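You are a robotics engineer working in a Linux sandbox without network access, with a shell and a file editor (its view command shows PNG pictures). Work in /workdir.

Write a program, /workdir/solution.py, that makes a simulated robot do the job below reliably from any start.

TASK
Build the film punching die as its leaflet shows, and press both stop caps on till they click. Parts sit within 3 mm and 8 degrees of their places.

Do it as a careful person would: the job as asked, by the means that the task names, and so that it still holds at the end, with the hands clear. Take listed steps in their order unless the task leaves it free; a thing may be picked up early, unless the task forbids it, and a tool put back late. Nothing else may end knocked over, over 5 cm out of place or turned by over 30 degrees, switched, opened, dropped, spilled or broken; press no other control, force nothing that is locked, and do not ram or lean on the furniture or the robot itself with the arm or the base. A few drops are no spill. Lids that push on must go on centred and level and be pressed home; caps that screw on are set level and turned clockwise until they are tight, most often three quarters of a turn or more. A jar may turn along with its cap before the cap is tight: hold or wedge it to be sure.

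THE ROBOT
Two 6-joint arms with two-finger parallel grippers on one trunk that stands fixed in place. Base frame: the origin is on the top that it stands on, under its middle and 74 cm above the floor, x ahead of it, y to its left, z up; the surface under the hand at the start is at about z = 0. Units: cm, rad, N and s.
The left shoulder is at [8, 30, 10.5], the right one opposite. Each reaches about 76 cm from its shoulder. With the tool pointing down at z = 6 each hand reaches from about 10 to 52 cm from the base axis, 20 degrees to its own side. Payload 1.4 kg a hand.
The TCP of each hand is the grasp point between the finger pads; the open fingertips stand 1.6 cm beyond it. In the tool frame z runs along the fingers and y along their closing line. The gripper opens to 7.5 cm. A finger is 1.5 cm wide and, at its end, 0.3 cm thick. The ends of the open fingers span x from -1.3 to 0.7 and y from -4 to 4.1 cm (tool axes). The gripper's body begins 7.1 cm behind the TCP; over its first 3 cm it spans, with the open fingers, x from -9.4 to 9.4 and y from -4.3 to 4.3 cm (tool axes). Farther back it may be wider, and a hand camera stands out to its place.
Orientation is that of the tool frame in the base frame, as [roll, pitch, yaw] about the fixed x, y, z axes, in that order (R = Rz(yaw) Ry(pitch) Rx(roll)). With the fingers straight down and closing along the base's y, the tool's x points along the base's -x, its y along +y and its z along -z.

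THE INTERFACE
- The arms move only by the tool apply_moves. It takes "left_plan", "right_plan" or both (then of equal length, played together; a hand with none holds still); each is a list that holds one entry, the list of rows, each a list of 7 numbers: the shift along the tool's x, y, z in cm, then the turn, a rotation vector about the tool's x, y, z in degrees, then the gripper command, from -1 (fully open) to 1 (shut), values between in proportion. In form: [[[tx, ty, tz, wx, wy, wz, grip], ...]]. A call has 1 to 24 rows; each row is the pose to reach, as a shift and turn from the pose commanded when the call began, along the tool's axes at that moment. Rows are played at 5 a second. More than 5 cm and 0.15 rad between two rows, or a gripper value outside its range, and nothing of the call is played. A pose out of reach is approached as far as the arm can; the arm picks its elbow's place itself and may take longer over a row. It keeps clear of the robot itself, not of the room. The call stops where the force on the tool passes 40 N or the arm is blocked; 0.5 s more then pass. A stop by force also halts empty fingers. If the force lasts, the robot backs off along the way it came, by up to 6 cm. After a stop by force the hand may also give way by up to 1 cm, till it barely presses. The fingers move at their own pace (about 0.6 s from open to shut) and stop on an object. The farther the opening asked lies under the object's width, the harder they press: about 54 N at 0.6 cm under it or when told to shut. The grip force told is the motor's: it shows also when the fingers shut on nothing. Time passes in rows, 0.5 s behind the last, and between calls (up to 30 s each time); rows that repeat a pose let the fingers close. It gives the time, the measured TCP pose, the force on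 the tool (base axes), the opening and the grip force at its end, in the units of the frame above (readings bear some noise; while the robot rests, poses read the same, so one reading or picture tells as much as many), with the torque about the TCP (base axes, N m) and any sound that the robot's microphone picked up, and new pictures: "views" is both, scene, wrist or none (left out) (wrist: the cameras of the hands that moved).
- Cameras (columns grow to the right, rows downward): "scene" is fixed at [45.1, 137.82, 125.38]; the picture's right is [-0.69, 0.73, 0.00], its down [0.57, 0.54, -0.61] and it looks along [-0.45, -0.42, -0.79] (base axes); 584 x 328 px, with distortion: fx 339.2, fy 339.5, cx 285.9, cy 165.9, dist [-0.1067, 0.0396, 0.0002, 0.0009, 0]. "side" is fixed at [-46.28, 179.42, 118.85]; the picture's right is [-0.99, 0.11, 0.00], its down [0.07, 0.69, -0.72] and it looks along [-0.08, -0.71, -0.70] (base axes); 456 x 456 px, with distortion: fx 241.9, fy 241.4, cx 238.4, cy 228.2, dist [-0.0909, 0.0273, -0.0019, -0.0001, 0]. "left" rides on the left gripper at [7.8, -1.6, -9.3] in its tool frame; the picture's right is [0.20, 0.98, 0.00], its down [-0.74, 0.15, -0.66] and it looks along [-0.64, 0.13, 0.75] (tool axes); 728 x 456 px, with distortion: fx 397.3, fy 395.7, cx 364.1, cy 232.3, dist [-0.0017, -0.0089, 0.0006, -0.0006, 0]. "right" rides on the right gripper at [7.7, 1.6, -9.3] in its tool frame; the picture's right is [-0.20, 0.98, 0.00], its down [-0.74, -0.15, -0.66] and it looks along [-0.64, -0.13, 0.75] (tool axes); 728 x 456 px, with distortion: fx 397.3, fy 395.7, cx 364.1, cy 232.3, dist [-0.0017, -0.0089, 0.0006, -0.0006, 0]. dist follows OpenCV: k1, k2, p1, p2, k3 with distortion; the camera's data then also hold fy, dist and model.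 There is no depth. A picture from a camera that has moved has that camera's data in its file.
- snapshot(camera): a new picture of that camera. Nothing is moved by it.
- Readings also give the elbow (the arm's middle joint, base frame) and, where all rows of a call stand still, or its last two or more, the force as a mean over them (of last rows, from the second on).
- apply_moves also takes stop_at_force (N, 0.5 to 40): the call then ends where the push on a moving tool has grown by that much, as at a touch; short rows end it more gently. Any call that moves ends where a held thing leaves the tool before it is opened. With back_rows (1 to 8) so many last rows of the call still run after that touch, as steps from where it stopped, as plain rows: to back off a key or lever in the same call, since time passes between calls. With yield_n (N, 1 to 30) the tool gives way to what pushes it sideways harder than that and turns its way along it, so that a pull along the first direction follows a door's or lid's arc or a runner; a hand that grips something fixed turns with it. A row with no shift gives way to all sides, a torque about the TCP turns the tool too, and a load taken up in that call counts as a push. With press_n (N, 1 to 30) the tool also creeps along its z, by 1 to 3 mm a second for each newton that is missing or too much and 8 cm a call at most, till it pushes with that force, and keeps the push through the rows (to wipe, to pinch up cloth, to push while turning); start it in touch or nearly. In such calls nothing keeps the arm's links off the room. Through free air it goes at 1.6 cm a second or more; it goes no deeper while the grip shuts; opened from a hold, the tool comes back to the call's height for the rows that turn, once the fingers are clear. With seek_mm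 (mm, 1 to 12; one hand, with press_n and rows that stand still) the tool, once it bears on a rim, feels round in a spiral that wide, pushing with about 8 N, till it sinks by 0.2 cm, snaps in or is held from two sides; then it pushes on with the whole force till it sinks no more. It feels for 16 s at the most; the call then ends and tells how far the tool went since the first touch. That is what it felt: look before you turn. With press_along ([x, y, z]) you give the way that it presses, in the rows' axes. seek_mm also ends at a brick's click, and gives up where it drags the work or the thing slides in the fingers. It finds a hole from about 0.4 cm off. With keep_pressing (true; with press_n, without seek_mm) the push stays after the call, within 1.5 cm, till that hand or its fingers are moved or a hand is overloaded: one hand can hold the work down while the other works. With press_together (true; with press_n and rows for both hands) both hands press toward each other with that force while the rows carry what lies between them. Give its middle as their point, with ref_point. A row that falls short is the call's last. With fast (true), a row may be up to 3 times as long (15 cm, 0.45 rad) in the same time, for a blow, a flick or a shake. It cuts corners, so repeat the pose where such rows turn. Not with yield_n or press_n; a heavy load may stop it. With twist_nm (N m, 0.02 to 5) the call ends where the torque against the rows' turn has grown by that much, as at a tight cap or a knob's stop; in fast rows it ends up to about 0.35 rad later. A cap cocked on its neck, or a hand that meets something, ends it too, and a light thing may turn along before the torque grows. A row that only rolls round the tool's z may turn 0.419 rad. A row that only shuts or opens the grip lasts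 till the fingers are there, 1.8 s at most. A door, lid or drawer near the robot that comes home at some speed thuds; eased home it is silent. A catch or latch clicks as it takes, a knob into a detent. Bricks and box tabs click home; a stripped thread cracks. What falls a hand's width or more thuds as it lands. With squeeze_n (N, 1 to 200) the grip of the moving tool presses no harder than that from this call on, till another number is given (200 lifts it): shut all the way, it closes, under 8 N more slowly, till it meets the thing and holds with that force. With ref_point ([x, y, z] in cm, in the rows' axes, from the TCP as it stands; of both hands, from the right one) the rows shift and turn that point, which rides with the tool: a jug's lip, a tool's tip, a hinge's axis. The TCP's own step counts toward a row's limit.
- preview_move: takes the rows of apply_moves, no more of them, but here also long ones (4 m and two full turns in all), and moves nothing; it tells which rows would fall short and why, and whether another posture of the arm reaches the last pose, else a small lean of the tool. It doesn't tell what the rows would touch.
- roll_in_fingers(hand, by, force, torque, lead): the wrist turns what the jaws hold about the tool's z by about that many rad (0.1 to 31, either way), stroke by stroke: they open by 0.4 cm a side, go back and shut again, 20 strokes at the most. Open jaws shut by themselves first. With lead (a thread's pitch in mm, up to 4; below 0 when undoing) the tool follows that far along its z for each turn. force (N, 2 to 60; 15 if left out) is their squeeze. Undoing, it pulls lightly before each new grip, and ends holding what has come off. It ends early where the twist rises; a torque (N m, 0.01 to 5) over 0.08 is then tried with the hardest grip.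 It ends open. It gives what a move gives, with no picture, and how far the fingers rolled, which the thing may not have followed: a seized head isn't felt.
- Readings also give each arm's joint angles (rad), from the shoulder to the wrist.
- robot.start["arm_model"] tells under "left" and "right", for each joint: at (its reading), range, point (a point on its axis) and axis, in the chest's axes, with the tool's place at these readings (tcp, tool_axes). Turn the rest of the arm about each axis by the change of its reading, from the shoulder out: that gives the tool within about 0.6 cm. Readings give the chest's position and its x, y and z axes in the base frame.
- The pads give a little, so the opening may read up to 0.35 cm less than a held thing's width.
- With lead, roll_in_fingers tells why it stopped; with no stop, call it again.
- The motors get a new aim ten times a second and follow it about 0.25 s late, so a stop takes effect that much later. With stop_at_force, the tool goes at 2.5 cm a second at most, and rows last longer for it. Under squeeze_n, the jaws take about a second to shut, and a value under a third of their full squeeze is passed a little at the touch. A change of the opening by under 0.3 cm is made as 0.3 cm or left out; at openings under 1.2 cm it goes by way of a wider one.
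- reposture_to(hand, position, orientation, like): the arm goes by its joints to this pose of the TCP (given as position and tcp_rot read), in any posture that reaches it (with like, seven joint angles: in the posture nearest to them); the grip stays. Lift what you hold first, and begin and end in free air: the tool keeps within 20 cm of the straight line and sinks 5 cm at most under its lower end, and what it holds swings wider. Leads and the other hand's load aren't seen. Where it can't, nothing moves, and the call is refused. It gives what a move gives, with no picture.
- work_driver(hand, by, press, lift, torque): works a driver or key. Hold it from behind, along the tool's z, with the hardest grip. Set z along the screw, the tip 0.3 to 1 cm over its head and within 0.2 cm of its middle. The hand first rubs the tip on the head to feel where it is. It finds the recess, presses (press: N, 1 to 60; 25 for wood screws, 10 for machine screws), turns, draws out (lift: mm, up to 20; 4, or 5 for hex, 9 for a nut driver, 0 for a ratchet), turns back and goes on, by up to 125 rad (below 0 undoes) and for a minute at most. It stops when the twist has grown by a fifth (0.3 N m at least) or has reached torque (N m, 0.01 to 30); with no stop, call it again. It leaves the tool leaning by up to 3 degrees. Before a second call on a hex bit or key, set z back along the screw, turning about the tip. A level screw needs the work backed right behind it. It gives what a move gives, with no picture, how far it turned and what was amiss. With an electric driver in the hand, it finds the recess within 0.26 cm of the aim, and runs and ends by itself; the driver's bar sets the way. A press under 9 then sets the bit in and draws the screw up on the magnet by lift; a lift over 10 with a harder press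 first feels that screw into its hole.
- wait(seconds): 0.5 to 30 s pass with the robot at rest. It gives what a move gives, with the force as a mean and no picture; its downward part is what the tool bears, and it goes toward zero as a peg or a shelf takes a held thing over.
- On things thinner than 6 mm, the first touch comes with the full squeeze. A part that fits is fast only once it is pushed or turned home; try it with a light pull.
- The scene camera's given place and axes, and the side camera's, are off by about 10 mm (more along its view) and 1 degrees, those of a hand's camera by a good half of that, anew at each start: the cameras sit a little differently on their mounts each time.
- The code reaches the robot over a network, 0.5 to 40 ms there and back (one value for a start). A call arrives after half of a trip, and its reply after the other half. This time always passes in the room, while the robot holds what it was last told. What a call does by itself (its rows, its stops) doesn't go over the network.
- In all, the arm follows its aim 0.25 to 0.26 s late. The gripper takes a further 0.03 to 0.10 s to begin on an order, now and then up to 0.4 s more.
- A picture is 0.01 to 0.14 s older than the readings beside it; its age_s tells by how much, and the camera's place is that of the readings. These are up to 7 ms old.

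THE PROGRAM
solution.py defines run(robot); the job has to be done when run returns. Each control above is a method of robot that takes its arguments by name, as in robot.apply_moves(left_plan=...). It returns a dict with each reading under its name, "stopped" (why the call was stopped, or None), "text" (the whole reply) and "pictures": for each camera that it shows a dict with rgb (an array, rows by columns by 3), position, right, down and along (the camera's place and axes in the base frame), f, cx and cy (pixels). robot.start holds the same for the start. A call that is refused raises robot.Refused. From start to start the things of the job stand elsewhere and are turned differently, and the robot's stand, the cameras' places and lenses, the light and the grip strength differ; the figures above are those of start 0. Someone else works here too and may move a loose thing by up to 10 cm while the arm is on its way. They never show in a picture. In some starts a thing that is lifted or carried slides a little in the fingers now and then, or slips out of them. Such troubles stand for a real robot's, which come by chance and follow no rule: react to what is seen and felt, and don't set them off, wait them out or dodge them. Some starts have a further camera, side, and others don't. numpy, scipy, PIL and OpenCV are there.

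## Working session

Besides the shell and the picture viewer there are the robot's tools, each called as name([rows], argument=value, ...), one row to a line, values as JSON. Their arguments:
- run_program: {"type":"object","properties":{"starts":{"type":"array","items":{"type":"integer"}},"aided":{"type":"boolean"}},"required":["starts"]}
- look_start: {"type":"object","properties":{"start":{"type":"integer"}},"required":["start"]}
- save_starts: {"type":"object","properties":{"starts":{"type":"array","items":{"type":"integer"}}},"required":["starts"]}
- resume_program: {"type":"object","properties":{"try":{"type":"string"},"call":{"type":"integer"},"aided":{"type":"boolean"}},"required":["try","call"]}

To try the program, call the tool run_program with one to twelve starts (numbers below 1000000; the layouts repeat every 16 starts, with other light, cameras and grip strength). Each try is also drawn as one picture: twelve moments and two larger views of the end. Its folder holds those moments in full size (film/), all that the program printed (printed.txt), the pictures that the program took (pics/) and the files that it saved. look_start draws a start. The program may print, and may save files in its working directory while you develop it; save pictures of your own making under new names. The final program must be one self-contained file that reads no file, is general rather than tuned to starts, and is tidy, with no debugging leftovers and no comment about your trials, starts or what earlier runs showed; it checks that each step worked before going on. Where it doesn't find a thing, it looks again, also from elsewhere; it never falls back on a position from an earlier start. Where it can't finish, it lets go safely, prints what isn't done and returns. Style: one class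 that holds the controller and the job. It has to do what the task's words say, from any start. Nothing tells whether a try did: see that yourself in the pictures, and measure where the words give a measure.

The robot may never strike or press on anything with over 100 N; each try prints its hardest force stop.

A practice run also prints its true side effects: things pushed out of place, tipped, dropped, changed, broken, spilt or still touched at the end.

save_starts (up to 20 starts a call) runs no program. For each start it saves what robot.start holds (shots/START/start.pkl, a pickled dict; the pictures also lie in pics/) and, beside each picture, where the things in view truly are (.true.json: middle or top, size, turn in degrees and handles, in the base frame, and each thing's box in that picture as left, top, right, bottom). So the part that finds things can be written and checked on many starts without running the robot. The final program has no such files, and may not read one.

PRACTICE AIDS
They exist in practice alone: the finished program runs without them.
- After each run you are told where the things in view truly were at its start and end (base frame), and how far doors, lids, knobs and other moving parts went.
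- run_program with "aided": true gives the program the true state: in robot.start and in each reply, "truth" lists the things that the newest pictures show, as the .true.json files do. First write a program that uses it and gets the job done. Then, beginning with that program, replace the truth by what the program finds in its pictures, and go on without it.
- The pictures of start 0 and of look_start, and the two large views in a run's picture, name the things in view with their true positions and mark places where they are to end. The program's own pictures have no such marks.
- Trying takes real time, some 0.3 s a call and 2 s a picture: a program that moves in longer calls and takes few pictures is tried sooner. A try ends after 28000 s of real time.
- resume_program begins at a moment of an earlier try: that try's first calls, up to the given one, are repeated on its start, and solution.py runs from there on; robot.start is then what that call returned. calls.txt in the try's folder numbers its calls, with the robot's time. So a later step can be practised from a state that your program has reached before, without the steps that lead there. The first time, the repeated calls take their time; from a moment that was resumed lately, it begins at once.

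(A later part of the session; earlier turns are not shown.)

```bash
cd /workdir; cat src/f_plan.py; cat dbg.py; cat e11.py
```

```text
    def missing(self, name):
        return len(self.named(name)) - len(self.named(name, "lost")) < PARTS.count(name)

    def is_near(self, place):
        """Whether a place belongs to this job. What lies beyond is left alone."""
        return norm(place[:2] - self.base.pose[:2, 3]) < WORK_RADIUS

    def blanks_near(self, place):
        return sum(norm(blank - place[:2]) < 1.5 for blank in self.blanks)

    def find_parts(self, views, leeway=0.0):
        """Adds the missing parts that the views show standing."""
        wanted = list(filter(self.missing, dict.fromkeys(PARTS)))
        upturned = [name for name, part in UPTURNED.items() if part in wanted and self.named(part, "lost")]
        self.spot_marks(views, [name for name in wanted if name in MARKS] + upturned)
        offers = [(merit - 0.15 * self.blanks_near(pose[:, 3]), name, pose) for name in wanted if name not in MARKS for merit, pose in self.candidates(name, views)]
        for merit, name, pose in sorted(offers, key=lambda offer: -offer[0]):
            least = (1.38 if KINDS[name].colour == "pale" else 1.15) - leeway
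            if merit > least and self.missing(name) and self.is_near(pose[:, 3]) and self.clearance(pose[None, :3, 3] + 0.3 * UP, None) > 0.4:
                self.add_thing(name, pose)

    def find_changes(self, views):
        """Places on the bench or on a large thing where something lies that was not there at first, the clearest first."""
        grid = new_grid((0, -80), (64, 80), 0.25)
        floors, layers = np.zeros(grid.size[::-1], np.float32), []
        present = [t for t in self.things if t.state not in ("held", "lost")]
        for thing in sorted((t for t in present if t.name in MARKS), key=lambda t: t.pose[2, 3] + t.kind.top):
            paint(grid, floors, thing.kind.outline, thing.pose, float(thing.pose[2, 3] + thing.kind.top))
        for view in (view for view in views if view.older):
            self.settle_view(view.older)
            layers.append((view, news_in(self.labelled(view)[0], self.labelled(view.older)[0])))
            for thing in (t for t in present if t.state == "seated" or t.set_down or t.name not in MARKS):
                pixels, seen = project(view, view.camera, carry(thing.pose, thing.kind.shape.corners))
                if seen.any():
                    hull = cv2.convexHull(np.rint(pixels).astype(np.int32))
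                    cv2.polylines(cv2.fillConvexPoly(layers[-1][1], hull, (0, 0)), [hull], True, (0, 0), 9)
        chart, found = np.zeros_like(floors), []
        for z in np.unique(floors) if layers else ():
            total = sum(from_above(view, view.camera, layer, grid, z + 0.6) for view, layer in layers)
            chart = np.where(floors == z, total[..., 0] / np.maximum(total[..., 1], 1.5), chart)
        chart = cv2.GaussianBlur(chart, (0, 0), 0.6 / grid.cell)
        while chart.max() > 0.2:
            patches = cv2.connectedComponents((chart > chart.max() / 2).astype(np.uint8))[1]
            patch = patches == patches.flat[chart.argmax()]
            row, column = np.argwhere(patch).mean(0)
            place = np.r_[grid.low + grid.cell * np.array([column, row]), np.median(floors[patch])]
            if self.is_near(place) and self.over_clutter(place) > 0:
                found.append((chart.max() / 2 ** self.blanks_near(place), place))
            chart[cv2.dilate(patch.astype(np.uint8), np.ones((9, 9))) > 0] = 0
        return [place for strength, place in sorted(found, key=lambda offer: -offer[0]) if strength > 0.2]

    def map_clutter(self, views):
        """Heights that the things which are not of this job may have: no higher than the lowest
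        point through which bench is seen, and no steeper than a leaflet on its stand."""
        grid = new_grid((-10, -90), (80, 90), 0.5)
        sights = [self.labelled(view) for view in views]

        def bench_through(z):
            seen = sum(from_above(view, camera, (view.labels == 1).astype(np.float32), grid, z) for view, camera in sights)
            return cv2.morphologyEx((seen > 0.8).astype(np.uint8), cv2.MORPH_OPEN, np.ones((2, 2)))

        free = bench_through(0)
        for thing in self.things:
            paint(grid, free, thing.kind.outline + 2.5 * unit(thing.kind.outline), thing.pose, 1)
        free = cv2.morphologyEx(free, cv2.MORPH_CLOSE, np.ones((4, 4)))
        inland = grid.cell * cv2.distanceTransform(1 - free, cv2.DIST_L2, 5)
        grid.heights = np.where(free, -9, np.minimum(1.5 + 2 * inland, 27)).astype(np.float32)
        for z in (9, 7, 5, 3):
            grid.heights[(bench_through(z) > 0) & (grid.heights > z)] = z
        self.clutter = grid

    # ------------------------------------------------------------ planning

    def over_clutter(self, points):
        cells = np.clip(np.rint((points[..., :2] - self.clutter.low) / self.clutter.cell).astype(int), 0, np.array(self.clutter.size) - 1)
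        return points[..., 2] - self.clutter.heights[cells[..., 1], cells[..., 0]]

    def clearance(self, points, without):
        """The least gap between each set of points and the known things."""
        gaps, middle = np.full(points.shape[:-1], 3.0), points.reshape(-1, 3).mean(0)
        for thing in self.things:
            if thing is not without and thing.state not in ("held", "lost") and norm(thing.pose[:2, 3] - middle[:2]) < 28:
                low = points[..., 2] < carry(thing.pose, thing.kind.shape.corners)[:, 2].max() + 0.75
                gaps[low] = np.minimum(gaps[low], gap_to(thing.kind.shape, thing.pose, points[low]))
        return gaps.min(-1)

    def rate(self, arm, thing, grasps, pose, rise, slack, spot, allowed=True, keen=2.0):
        """For each grasp of a part at a pose, the tool's pose and a cost: low where the arm is at ease there and
        a rise higher, the wrist is clear, the fingers have room to open by the slack, and the camera sees the spot."""
        tools, openings = pose @ grasps.poses, np.minimum(grasps.widths + 2 * slack, 7.5)
        costs = np.where(allowed, grasps.costs + np.square(norm(tools[:, :2, 3] - arm.points[0, :2]) / 35), np.inf)
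        chosen = np.flatnonzero(costs < np.inf)
        joints, miss = joints_for(arm, np.array([tools[chosen], shift(z=rise) @ tools[chosen]]))
        margin = np.minimum(joints - arm.low, arm.high - joints).min((0, 2))
        reached = (miss.max(0) < 0.05) & (margin > 0.04)
        costs[chosen] += np.where(reached, 0.1 / np.maximum(margin, 0.04), np.inf)
        chosen = chosen[reached]
        if len(chosen):
            hands = {opening: hand_points(opening) for opening in set(openings)}
            points = np.array([carry(tools[k], hands[openings[k]]) for k in chosen])
            over_bench = points[:, hands[openings[0]][:, 2] < -3, 2].min(-1)
            wrists = forward(arm, joints[0, reached] + arm.errors[:6])[2]
            points = np.concatenate([points, wrists[:, 3, None] + WRIST, wrists[:, 4, None] + WRIST], 1)
            gap = np.minimum(self.clearance(points, thing), 4 * over_bench - 1)
            costs[chosen] += np.where(gap > 0.12, 0.6 / np.maximum(gap, 0.12), np.inf) + np.maximum(0, 2 - self.over_clutter(points).min(-1))
            tall = [t for t in self.things if t is not thing and t.state in ("fixed", "seated") and norm(t.pose[:2, 3] - spot[:2]) < 16]
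            ring = spot + np.c_[circle(0, 0, 0.5, 6), np.full(6, 0.1)]
            for k in chosen[costs[chosen] < np.inf] if tall else ():
                eye = (tools[k] @ arm.mount)[:3, 3] + UP * rise / 2
                costs[k] += keen * np.any([hidden(t.kind.shape, t.pose, eye, ring) for t in tall], 0).mean()
        costs += self.whim * self.random.random(len(costs))
        return Bag(arm=arm, alike=grasps.alike, tools=tools, openings=openings, costs=costs, rises=np.full(len(costs), rise), tried=set(), spot=None, then=None)

    def rate_pick(self, arm, thing, pose):
        """Beside a small part the fingers first feel for the bench, where the hand has room down there."""
        grasps, spot = GRASPS[thing.name], pose[:3, 3] + UP * 0.7 * thing.kind.top
        rated = self.rate(arm, thing, grasps, pose, OVER_PARTS - grasps.height, 0.7, spot, keen=5)
        rated.feels = feels = np.zeros(len(rated.costs), bool)
        if (thing.on or thing).name not in MARKS:
            deep = self.rate(arm, thing, grasps, shift(z=0.15 - grasps.height) @ pose, OVER_PARTS - 0.15, 0.7, spot, keen=5)
            feels |= deep.costs < np.inf
            rated.costs = np.where(feels, deep.costs, rated.costs + 4)
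            rated.tools[feels], rated.rises[feels] = deep.tools[feels], deep.rises[feels]
        return rated

    def rate_seat(self, arm, thing, pose, rise):
        """The wrist gives way under a firm push unless the hand is nearly upright."""
        grasps, spot = GRASPS[thing.name], pose[:3, 3] + UP * (rise if thing.name not in MARKS else 9)
        return self.rate(arm, thing, grasps, pose, rise + 0.8, 0.35, spot, (grasps.leans < 0.4) | (thing.name not in TIGHT))

    def rate_spot(self, arm, thing, spot, righting=False):
        """Rates setting a part down on the bench, as it is or turned a quarter toward upright."""
        grasps, pose = GRASPS[thing.name], spot @ righted(thing.kind) if righting else spot
        rated = self.rate(arm, thing, grasps, pose, OVER_PARTS, 0.7, spot[:3, 3] + UP * 9, grasps.righting | (not righting))
        rated.spot, rated.then = pose, thing.kind.then if righting else thing.name
        return rated

    @staticmethod
    def way_down(arm, tool, rise):
        """Joint angles from the travel posture down to a tool pose: travel, overhead, a rise over it, there."""
        there = joints_for(arm, tool)[0]
        near = joints_for(arm, shift(z=rise) @ tool, there)[0]
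        outward = (tool[:3, 3] - arm.points[0]) * (1, 1, 0)
        axis = np.cross(UP, unit(outward))
        place = (tool[:3, 3] + unit(outward) * max(0, 13 - norm(outward))) * (1, 1, 0) + UP * max(15.0, tool[2, 3] + rise + 1.5)
        joints, miss = joints_for(arm, np.array([frame(frame(-lean * axis)[:3, :3] @ tool[:3, :3], place) for lean in np.arange(0, 0.9, 0.05)]), near)
        overhead = joints[np.argmin(np.maximum(miss, 0.05) + 30 * np.maximum(0, np.maximum(arm.low - joints, joints - arm.high).max(-1) + 0.03))]
        travel = np.r_[min(overhead[0], 1.05), TRAVEL, np.clip(overhead[5], -1.9, 1.9)]
        return [travel, np.clip(overhead, arm.low + 0.03, arm.high - 0.03), near, there]

    def low_way(self, arm, tool):
        """Rows that carry the held plate just over the loose parts and round the pillars, to a tool pose over the
        bench or beside one over the base. None if no such way is clear."""
        def level(poses):
            poses[:, 2, 3] = CARRY_HEIGHT + 0.3 - (poses[:, 2, :3] @ rim.T).min(1)
            return poses

        rim, across = carry(arm.hold, rim_of(arm.held.kind.outline)), self.base.pose[:3, 0]
        body, nearer = np.vstack([rim, hand_points(arm.opening)]), np.sign(across @ (self.tool(arm) - tool)[:3, 3])
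        aside = 8.0 * (norm((tool @ arm.hold - self.base.pose)[:2, 3]) < 2)
        for bow, side in product((0, 4, -3, 8), (nearer, -nearer)):
            ends = joints_for(arm, level(np.array([shift(*side * aside * across) @ tool, tool])), joints_for(arm, tool)[0])[0]
            beside, over = np.clip(ends, arm.low + 0.03, arm.high - 0.03)
            parts = np.r_[0, np.sin(np.linspace(0, np.pi / 2, len(self.swing(arm, arm.aim, beside, 0.5)) + abs(bow) + 2)) ** 2, 1]
            path = arm.aim + np.outer(parts, beside - arm.aim)
            poses = true_tool(arm, path)
            poses[:, :3, 3] += np.outer(np.sin(np.pi * parts), side * bow * across)
            path, miss = joints_for(arm, level(poses), path)
            wrists = forward(arm, path + arm.errors[:6])[2]
            points = np.array([np.vstack([carry(pose, body), wrist[3] + WRIST, wrist[4] + WRIST]) for pose, wrist in zip(poses, wrists)])
            gaps = np.minimum(self.over_clutter(points).min(1), [self.clearance(some, None) for some in points])
            if miss.max() < 0.05 and gaps.min() > min(gaps[0] - 0.2, 1.5) and self.is_free(arm, [*path[::1 + len(path) // 22], beside, over], arm.grip):
                return list(path)
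        return None

    def is_free(self, arm, path, grip):
        return "short" not in self.robot.preview_move(**self.rows(arm, path, grip))["text"]

    def passable(self, rated, k):
        """Whether the arm gets to a grasp without meeting itself; with little room to spare, it costs more."""
        if k in rated.tried:
            return True
        rated.tried.add(k)
        arm, tool = rated.arm, rated.tools[k]
        self.make_way(arm)
        stops = [arm.aim] + self.way_down(arm, tool, rated.rises[k])
        path = [joints for a, b, count in zip(stops, stops[1:], (6, 4, 6, 2)) for joints in np.linspace(a, b, count + 1)[1:]]
        for room, more in ((1.2, 2.5), (0.4, np.inf)):
            around = joints_for(arm, np.array([shift(x, y, -room / 2) @ tool for x, y in circle(0, 0, room, 6)]), stops[-1])[0]
            if self.is_free(arm, path + list(around), grip_for(rated.openings[k])):
                return room > 1
            rated.costs[k] += more
        return False

    def best_pair(self, pairs, checked=True):
        """Of rated picks and places, the cheapest two that one grasp joins."""
        while pairs:
            totals = np.array([np.where(place.alike, pick.costs[:, None] + place.costs, np.inf) for pick, place in pairs])
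            which, i, j = np.unravel_index(totals.argmin(), totals.shape)
            pick, place = pairs[which]
            if totals.min() == np.inf:
                break
            if not checked or self.passable(pick, i) and self.passable(place, j):
                return Bag(arm=pick.arm, cost=totals.min(), grasp=i, pick=pick, place=place, regrasp=j)
        return None

    @staticmethod
    def drag_points(thing, step):
        """Where on a part the shut fingertips go to shift it by a step: into a plate's hole, or behind a small part."""
        kind, back = thing.kind, -unit(np.array(step)) @ thing.pose[:3, :2]
        if kind.part in HEAVY:
            return carry(kind.own, [(*WINDOW_AT, kind.top)])
        if kind.part in MARKS:
            return [(x, 0, kind.top) for x in (-PILLAR_Y, PILLAR_Y)]
        return [(*back * (0.9 + (kind.outline @ back).max()), 0.2)]

    def ways_out(self, thing):
        """Level steps that take a part out onto the bench, where an arm is at ease and there is more room round it.
        The less they go through other things, the better."""
        pose, offers = flat(*thing.pose[:2, 3], yaw_of(thing.pose)), []
        rim = carry(pose, rim_of(thing.kind.outline))
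        hemmed = self.clearance(rim, thing)
        for x, y in np.vstack([circle(0, 0, length, 12) for length in (3, 4.5, 6, 8, 11, 14)]):
            points, end = rim + np.linspace(0, 1, 8)[1:, None, None] * (x, y, 0), shift(x, y) @ pose
            gaps = np.minimum(self.clearance(points[..., None, :], thing), np.where(self.over_clutter(points) > 0, 3, -1))
            strain = min(abs(norm(arm.points[0, :2] - end[:2, 3]) - 28) for arm in self.arms.values())
            if gaps[-1].min() > min(hemmed + 0.5, 2) and self.clearance(carry(pose, self.drag_points(thing, (x, y, 0)))[:, None], thing).max() > 0.3:
                offers.append(((np.hypot(x, y) + strain) / 6 - gaps[-1].min() - 3 * min(gaps.min() - min(hemmed, 0.5), 0), end))
        offers = [(cost + min(self.rate_pick(arm, thing, end).costs.min() for arm in self.arms.values()) / 6 + self.whim * self.random.random(), end)
                  for cost, end in sorted(offers, key=lambda offer: offer[0])[:12]]
        return [end[:3, 3] - pose[:3, 3] for cost, end in sorted(offers, key=lambda offer: offer[0])[:6] if cost < np.inf]

    def free_spots(self, thing, righting=False):
        """Poses in which a part can be set down on the bench, with room round it. Righting needs the arm stretched further."""
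        base, turns = self.base.pose, 1 if righting else thing.kind.turns
        rim = rim_of(circle(0, 0, 3.0) if righting else thing.kind.outline + 1.0 * unit(thing.kind.outline))
        yaws = np.arange(0, 2 * np.pi / turns, np.pi / 6) if turns else [0.0]
        hands = {min(self.arms.values(), key=lambda arm: norm(arm.points[0, :2] - pose[:2, 3])).hand for pose in (base, thing.pose)}
        offers = []
        for x in np.arange(14, 47, 2.0):
            for y in base[1, 3] + np.arange(-36, 31, 2.0):
                poses = np.array([flat(x, y, yaw) for yaw in yaws])
                points = np.array([carry(pose, rim) for pose in poses])
                gaps = np.where(self.over_clutter(points).min(-1) > 0, self.clearance(points, thing), -1)
                strain = max(abs(norm(self.arms[hand].points[0, :2] - (x, y)) - (36 if righting else 28)) for hand in hands)
                if gaps.max() > 0.5:
                    offers.append((strain / 6 - gaps.mean(), poses[gaps > 0.5]))
        spots = []
        for _, poses in sorted(offers, key=lambda offer: offer[0]):
            if len(spots) < (10 if righting else 6) and all(norm(poses[0, :2, 3] - other[0, :2, 3]) > 5 for other in spots):
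                spots.append(poses)
        return [pose for poses in spots for pose in poses]

    def plan(self, thing, seat, rise):
        """How to bring a part to its seat (a fallen one: to a spot where it is righted), or where no grasp
        does that well, to a spot on the bench from which one does."""
        def pairs_from(pose):
            picks = {hand: self.rate_pick(arm, thing, pose) for hand, arm in self.arms.items()}
            return [(picks[place.arm.hand], place) for place in places], picks.values()

        if thing.name in UPTURNED:
            return self.best_pair([(self.rate_pick(arm, thing, thing.pose),) * 2 for arm in self.arms.values()])
        places = []
        spots = self.free_spots(thing, True) if thing.kind.then else None
        for arm in self.arms.values():
            rated = [self.rate_seat(arm, thing, seat, rise)] if spots is None else [self.rate_spot(arm, thing, spot, True) for spot in spots]
            places += sorted(rated, key=lambda place: place.costs.min())[:8]
        pairs, picks = pairs_from(thing.pose)
        direct = self.best_pair(pairs)
        if direct and (thing.set_down or thing.on or thing.kind.then
                       or direct.cost < min(pick.costs.min() for pick in picks) + min(place.costs.min() for place in places) + REGRASP_COST):
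            return direct
        ways = [Bag(there=[(pick, self.rate_spot(pick.arm, thing, spot)) for pick in picks if pick.costs.min() < np.inf], onward=pairs_from(spot)[0])
                for spot in self.free_spots(thing)]

        def cost(way, checked=False):
            legs = [self.best_pair(pairs, checked) for pairs in (way.there, way.onward)]
            return sum(leg.cost for leg in legs) if all(legs) else np.inf

        while ways:
            way = min(ways, key=cost)
            hoped = cost(way)
            if not hoped < (direct.cost + REGRASP_COST / 2 if direct else np.inf):
                break
            if cost(way, True) <= hoped:
                return self.best_pair(way.there)
        return direct
"""dev hooks: logging, overlays, checkpoints"""
import sys,os,pickle,time; sys.path.insert(0,'/workdir')
from lib import *
import lib
from rec import *
np.set_printoptions(precision=2,suppress=True,linewidth=200)
LOG=[None];ROB=[None];T0=time.time()
def log(*a):
    if LOG[0] is None: LOG[0]=open('log.txt','w')
    print('[%d]'%ROB[0].n,*a,file=LOG[0],flush=True)
class Abort(BaseException): pass
NSET=[0,4]
def draw(view,cam,movers,blockers=[],scale=2,gamma=.8,im=None,col=(0,255,0)):
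    if im is None:
        im=cv2.resize(np.ascontiguousarray(view.rgb[...,::-1]).clip(0,255).astype('u1'),None,fx=scale,fy=scale,interpolation=cv2.INTER_CUBIC)
        im=(255*(im/255.)**gamma).astype('u1')
    for sh,M in movers:
        P=carry(M,edge_samples(sh,carry(inv(M),cam[:3,3]))[0]);P=P[in_sight(view,cam,P,blockers,movers)]
        for p in project(view,cam,P)[0]: cv2.circle(im,tuple(np.round(((p+.5)*scale-.5)*16).astype(int)),12,col,-1,cv2.LINE_AA,4)
    return im
def tw(x): return '(%.2f %.2f %.2f|%.1f %.1f %.1f)'%(*x[:3],*(x[3:]/DEG))
SHOW=[False];OV={}
_fit=lib.fit
def fit(sights,origin,spread,seed=0):
    f=_fit(sights,origin,spread,seed)
    if SHOW[0] and len(sights)==1:
        v,cam,mv,bl=sights[0];name=[k for k,K in KINDS.items() if K.shape is mv[0][0]]
        log('   fit',*name,tw(f.x),'%.2f/%d'%(f.share,f.count))
        n=ROB[0].n;im=OV.get(n);OV.clear();OV[n]=draw(v,cam,[(s,f.move@M) for s,M in mv],bl,im=im,col=(0,255,0) if im is None else (0,0,255))
        os.makedirs('ov',exist_ok=True);cv2.imwrite('ov/%04d.jpg'%n,OV[n],[1,92])
    return f
lib.fit=fit
def quiet(name):
    g=getattr(DieBuilder,name)
    def w(s,*a,**k):
        o=SHOW[0];SHOW[0]=False
        try: return g(s,*a,**k)
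        finally: SHOW[0]=o
    setattr(DieBuilder,name,w)
for n in('survey','find_parts','measure_marks','candidates'): quiet(n)
_read=DieBuilder.read
SKIP=('left_','right_','chest','time_s','left joints','right joints','stops so far')
def read(s,r):
    _read(s,r)
    for l in r.get('text','').split('\n'):
        if l and not l.startswith(SKIP) and ROB[0] is not None: log('   >>',l.split('; the commanded')[0].replace('the force on the tool changed by as much as was asked','force'))
DieBuilder.read=read
def checkpoint(B,name):
    r=B.robot;B.robot=None;rep=B.reply;B.reply=None;pickle.dump((ROB[0].n,B),open(f'ck_{name}.pkl','wb'));B.robot=r;B.reply=rep;log('CHECKPOINT',name)
def begin(robot,ck=None):
    robot=ROB[0]=Recorder(robot);SHOW[0]=True
    if ck is None: return DieBuilder(robot)
    robot.n,B=pickle.load(open(ck,'rb'));B.robot=robot
    for t in B.things: t.kind=KINDS[t.name]
    return B
TN={'dowel':'steel dowel','die plate':'black die plate','guide plate':'brass guide plate','spring':'yellow die spring','top plate':'red top plate','cap':'black stop cap'}
TRUTH=[None]
_look=DieBuilder.look
def look(s,arm):
    v=_look(s,arm);v.truth=TRUTH[0]=ROB[0].last.get('truth') if hasattr(ROB[0],'last') else None;return v
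DieBuilder.look=look
def true_of(name,near=None):
    name=KINDS[name].part;c=[t for t in TRUTH[0] or [] if t['name']==TN.get(name,name)]
    if not c: return None
    return min(c,key=lambda t:norm(np.array(t['centre'][:2])-near[:2])) if near is not None else c[0]
def ts(name,near):
    t=true_of(name,near)
    return '' if t is None else 'TRUE %s yaw %s tilt %s'%(t['centre'],t.get('yaw'),t.get('tilt'))
def wrap(name,before=None,after=None):
    g=getattr(DieBuilder,name,None)
    if g is None: return
    def w(s,*a,**k):
        if before: before(s,*a,**k)
        try: r=g(s,*a,**k)
        except Setback as e:
            if not hasattr(e,'told'):
                e.told=1;log('SETBACK',e);NSET[0]+=1
                if NSET[0]>=NSET[1]: raise Abort()
            raise
        if after: after(s,r,*a,**k)
        return r
    setattr(DieBuilder,name,w)
def _inst(s,name,seat,rise):
    SHOW[0]=True
    k=[i for i,st in enumerate(STEPS) if st[1] is seat][0];checkpoint(s,k);log('STEP',k,name,'t=%.0f real %.0f'%(ROB[0].time,time.time()-T0))
wrap('install',_inst)
def _plan(s,p,th,*a):
    if p is None: return log('PLAN none')
    g=GRASPS[th.name].poses[p.grasp]
    log('PLAN',th.name,th.pose[:2,3],p.arm.hand,'cost %.1f'%p.cost,'pitch %.2f'%-np.arcsin(g[2,0]),'grasp',p.grasp,p.regrasp,'STAGE %s %s'%(p.place.spot[:2,3],p.place.then) if p.place.spot is not None else '')
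wrap('plan',None,_plan)
def _hold(s,arm): return tw(twist(arm.hold@GRASPS[arm.held.name].poses[arm.grasp]))
wrap('pick',None,lambda s,r,th,p:log('PICKED width %.2f'%p.arm.width,'hold',_hold(s,p.arm)))
wrap('press',None,lambda s,r,arm,tool,f,*a:log('  press',f,'dz %.2f'%(s.tool(arm)[2,3]-tool[2,3]),'F',arm.force))
wrap('offset',None,lambda s,r,v,goal,*a:log('  offset',r,'hold',_hold(s,s.arms[v.hand]),ts(s.arms[v.hand].held.name,(v.tool@s.arms[v.hand].hold)[:3,3])))
wrap('enter',None,lambda s,r,*a:log('ENTERED'))
wrap('height_over_seat',None,lambda s,r,v,th:log('HEIGHT',th.name,r if r is None else round(r,2),ts(th.name,th.pose[:3,3])))
wrap('search',lambda s,*a:log('SEARCH',*a))
wrap('put_aside',lambda s,*a:log('PUT ASIDE'))
wrap('set_down',lambda s,*a:log('SET DOWN'))
wrap('tamp',lambda s,*a:log('TAMP'));wrap('seat');wrap('come_down');wrap('go_up')
wrap('find_parts',None,lambda s,r,v,*a:log('THINGS',[(t.name,t.state,t.pose[:2,3].round(1).tolist()) for t in s.things if not a or t.state=='loose' and t is s.things[-1]]))
def _id(s,r,name,place):
    SHOW[0]=True;t=s.things[-1];log('IDENTIFIED',place,*((t.name,t.pose[:2,3],'%.0f'%(yaw_of(t.pose)/DEG)) if r else ('nothing',)),ts(name,place))
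wrap('identify',lambda s,*a:SHOW.__setitem__(0,False),_id)
wrap('find_changes',None,lambda s,r,v:log('CHANGES',r))

def go(robot,ck=None,first=0,most=4,last=12,lost=None):
    NSET[1]=most;B=begin(robot,ck)
    if lost is not None:
        ROB[0].n=lost;B.read(robot.start)
        for A in B.arms.values(): A.aim=A.joints
        pl=(B.base.pose@STEPS[first][1])[:2,3];t=min(B.named(STEPS[first][0],'loose'),key=lambda t:norm(t.pose[:2,3]-pl));t.state='lost';t.pose=flat(*pl)
    if ck:
        DieBuilder.take_stock=lambda s:None;lib.STEPS=STEPS[first:last]
    try: B.build()
    except Abort: print('aborted')
    log('END t=%.0f real %.0f'%(ROB[0].time,time.time()-T0))
CASES=[]
def true_pose(B,name,near):
    """true pose of a part in the program's frame (upright parts: place only), by way of the base"""
    off=OFF[int(os.getcwd().split('start')[-1].split('_')[0])%16];real=flat(27.5,40.5+off)
    t=true_of(name,carry(real@inv(B.base.pose),near))
    return None if t is None else (carry(B.base.pose@inv(real),t['centre']),t)
OFF=[0,-30,-10,-30,-40,0,-20,-40,-40,-40,-10,-30,-10,-30,-40,-30]
def case(kind,B,v,**k):
    CASES.append(dict(kind=kind,n=ROB[0].n,hand=v.hand,mount=B.arms[v.hand].mount,tool=v.tool,opening=v.opening,joints=v.joints,**k))
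def _c_off(s,r,v,goal,*a):
    A=s.arms[v.hand];case('hold',s,v,name=A.held.name,first=A.first,hold=A.hold,grasp=GRASPS[A.held.name].poses[A.grasp],true=true_pose(s,A.held.name,(v.tool@A.hold)[:3,3]),off=r)
wrap('offset',None,_c_off)
def _c_see(s,v):
    A=s.arms[v.hand]
    if getattr(A,'first_of',None) is not A.width or not hasattr(A,'first'): A.first,A.first_of=A.taken,A.width
wrap('see_hold',_c_see)
LASTV=[None]
wrap('look',None,lambda s,v,arm:LASTV.__setitem__(0,v))
def _c_h(s,r,arm,th):
    case('seated',s,LASTV[0],name=th.name,pose=th.pose,true=true_pose(s,th.name,th.pose[:3,3]),things=[(t.name,t.pose) for t in s.things if t is not th and t.state not in('lost','held')],r=r)
wrap('height_over_seat',None,_c_h)
_go=go
def go(*a,**k):
    try: _go(*a,**k)
    finally: pickle.dump(CASES,open('cases.pkl','wb'))
wrap('ways_out',None,lambda s,r,th:log('WAYS',th.name,th.pose[:3,3],th.pose[:3,2],r))
wrap('drag',lambda s,th:log('DRAG',ts(th.name,th.pose[:3,3])),lambda s,r,th:log('DRAGGED',r))
wrap('low_way',None,lambda s,r,*a:log('LOW',r and len(r)))
_settle=DieBuilder.settle
def _settle2(s,arm,tool,*a):
    try: return _settle(s,arm,tool,*a)
    except Setback:
        if arm.joints is not None:
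            q,m=joints_for(arm,tool,arm.joints);log('SETTLE off',tw(twist(inv(s.tool(arm))@tool)),'at',s.tool(arm)[:3,3],'joints',arm.joints,'aim',arm.aim,'want',q,'miss %.2f'%m)
        raise
DieBuilder.settle=_settle2
wrap('turn_over',lambda s,*a:log('TURN OVER'))
HOLDS=[]
def _keep_hold(s,v):
    A=s.arms[v.hand]
    if getattr(A,'kept_for',None) is not A.width: A.kept_for,A.kept=A.width,0
    A.kept+=1
    if A.kept<=2 and A.held.name not in MARKS and len(HOLDS)<30:
        HOLDS.append(dict(n=ROB[0].n,k=A.kept,name=A.held.name,grasp=A.grasp,taken=A.taken,mount=A.mount,hand=v.hand,rgb=v.rgb.clip(0,255).round().astype('u1'),lens=v.lens,tool=v.tool,camera=v.camera,opening=v.opening,
            things=[(t.name,t.pose,t.state) for t in s.things if t is not A.held]))
wrap('see_hold',_keep_hold)
_go2=go
def go(*a,**k):
    try: _go2(*a,**k)
    finally: pickle.dump(HOLDS,open('holds.pkl','wb'))
def _sink(s,arm,tool,rise):
    q=joints_for(arm,tool)[0];w=forward(arm,q+arm.errors[:6])[2]
    a=s.over_clutter(carry(tool,hand_points(arm.opening))).min();b=s.over_clutter(np.vstack([w[3]+WRIST,w[4]+WRIST])).min()
    if min(a,b)<0: log('SINK hand %.1f wrist %.1f'%(a,b),tool[:3,3])
wrap('come_down',_sink)
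"""collects pictures of small parts held at a lean"""
from dbg import *
import dbg
def run(robot):
    start=int(os.getcwd().split('start')[-1].split('_')[0]);rnd=np.random.default_rng(start)
    install=DieBuilder.install
    def w(s,name,seat,rise):
        G=GRASPS[name];keep=G.costs
        if name not in MARKS and start%3: G.costs=keep-5*(G.pitches==rnd.choice([.35,-.35,.55,-.55] if name not in TIGHT else [.35,-.35]))
        try: return install(s,name,seat,rise)
        finally: G.costs=keep
    DieBuilder.install=w
    dbg.go(robot,most=7)
```

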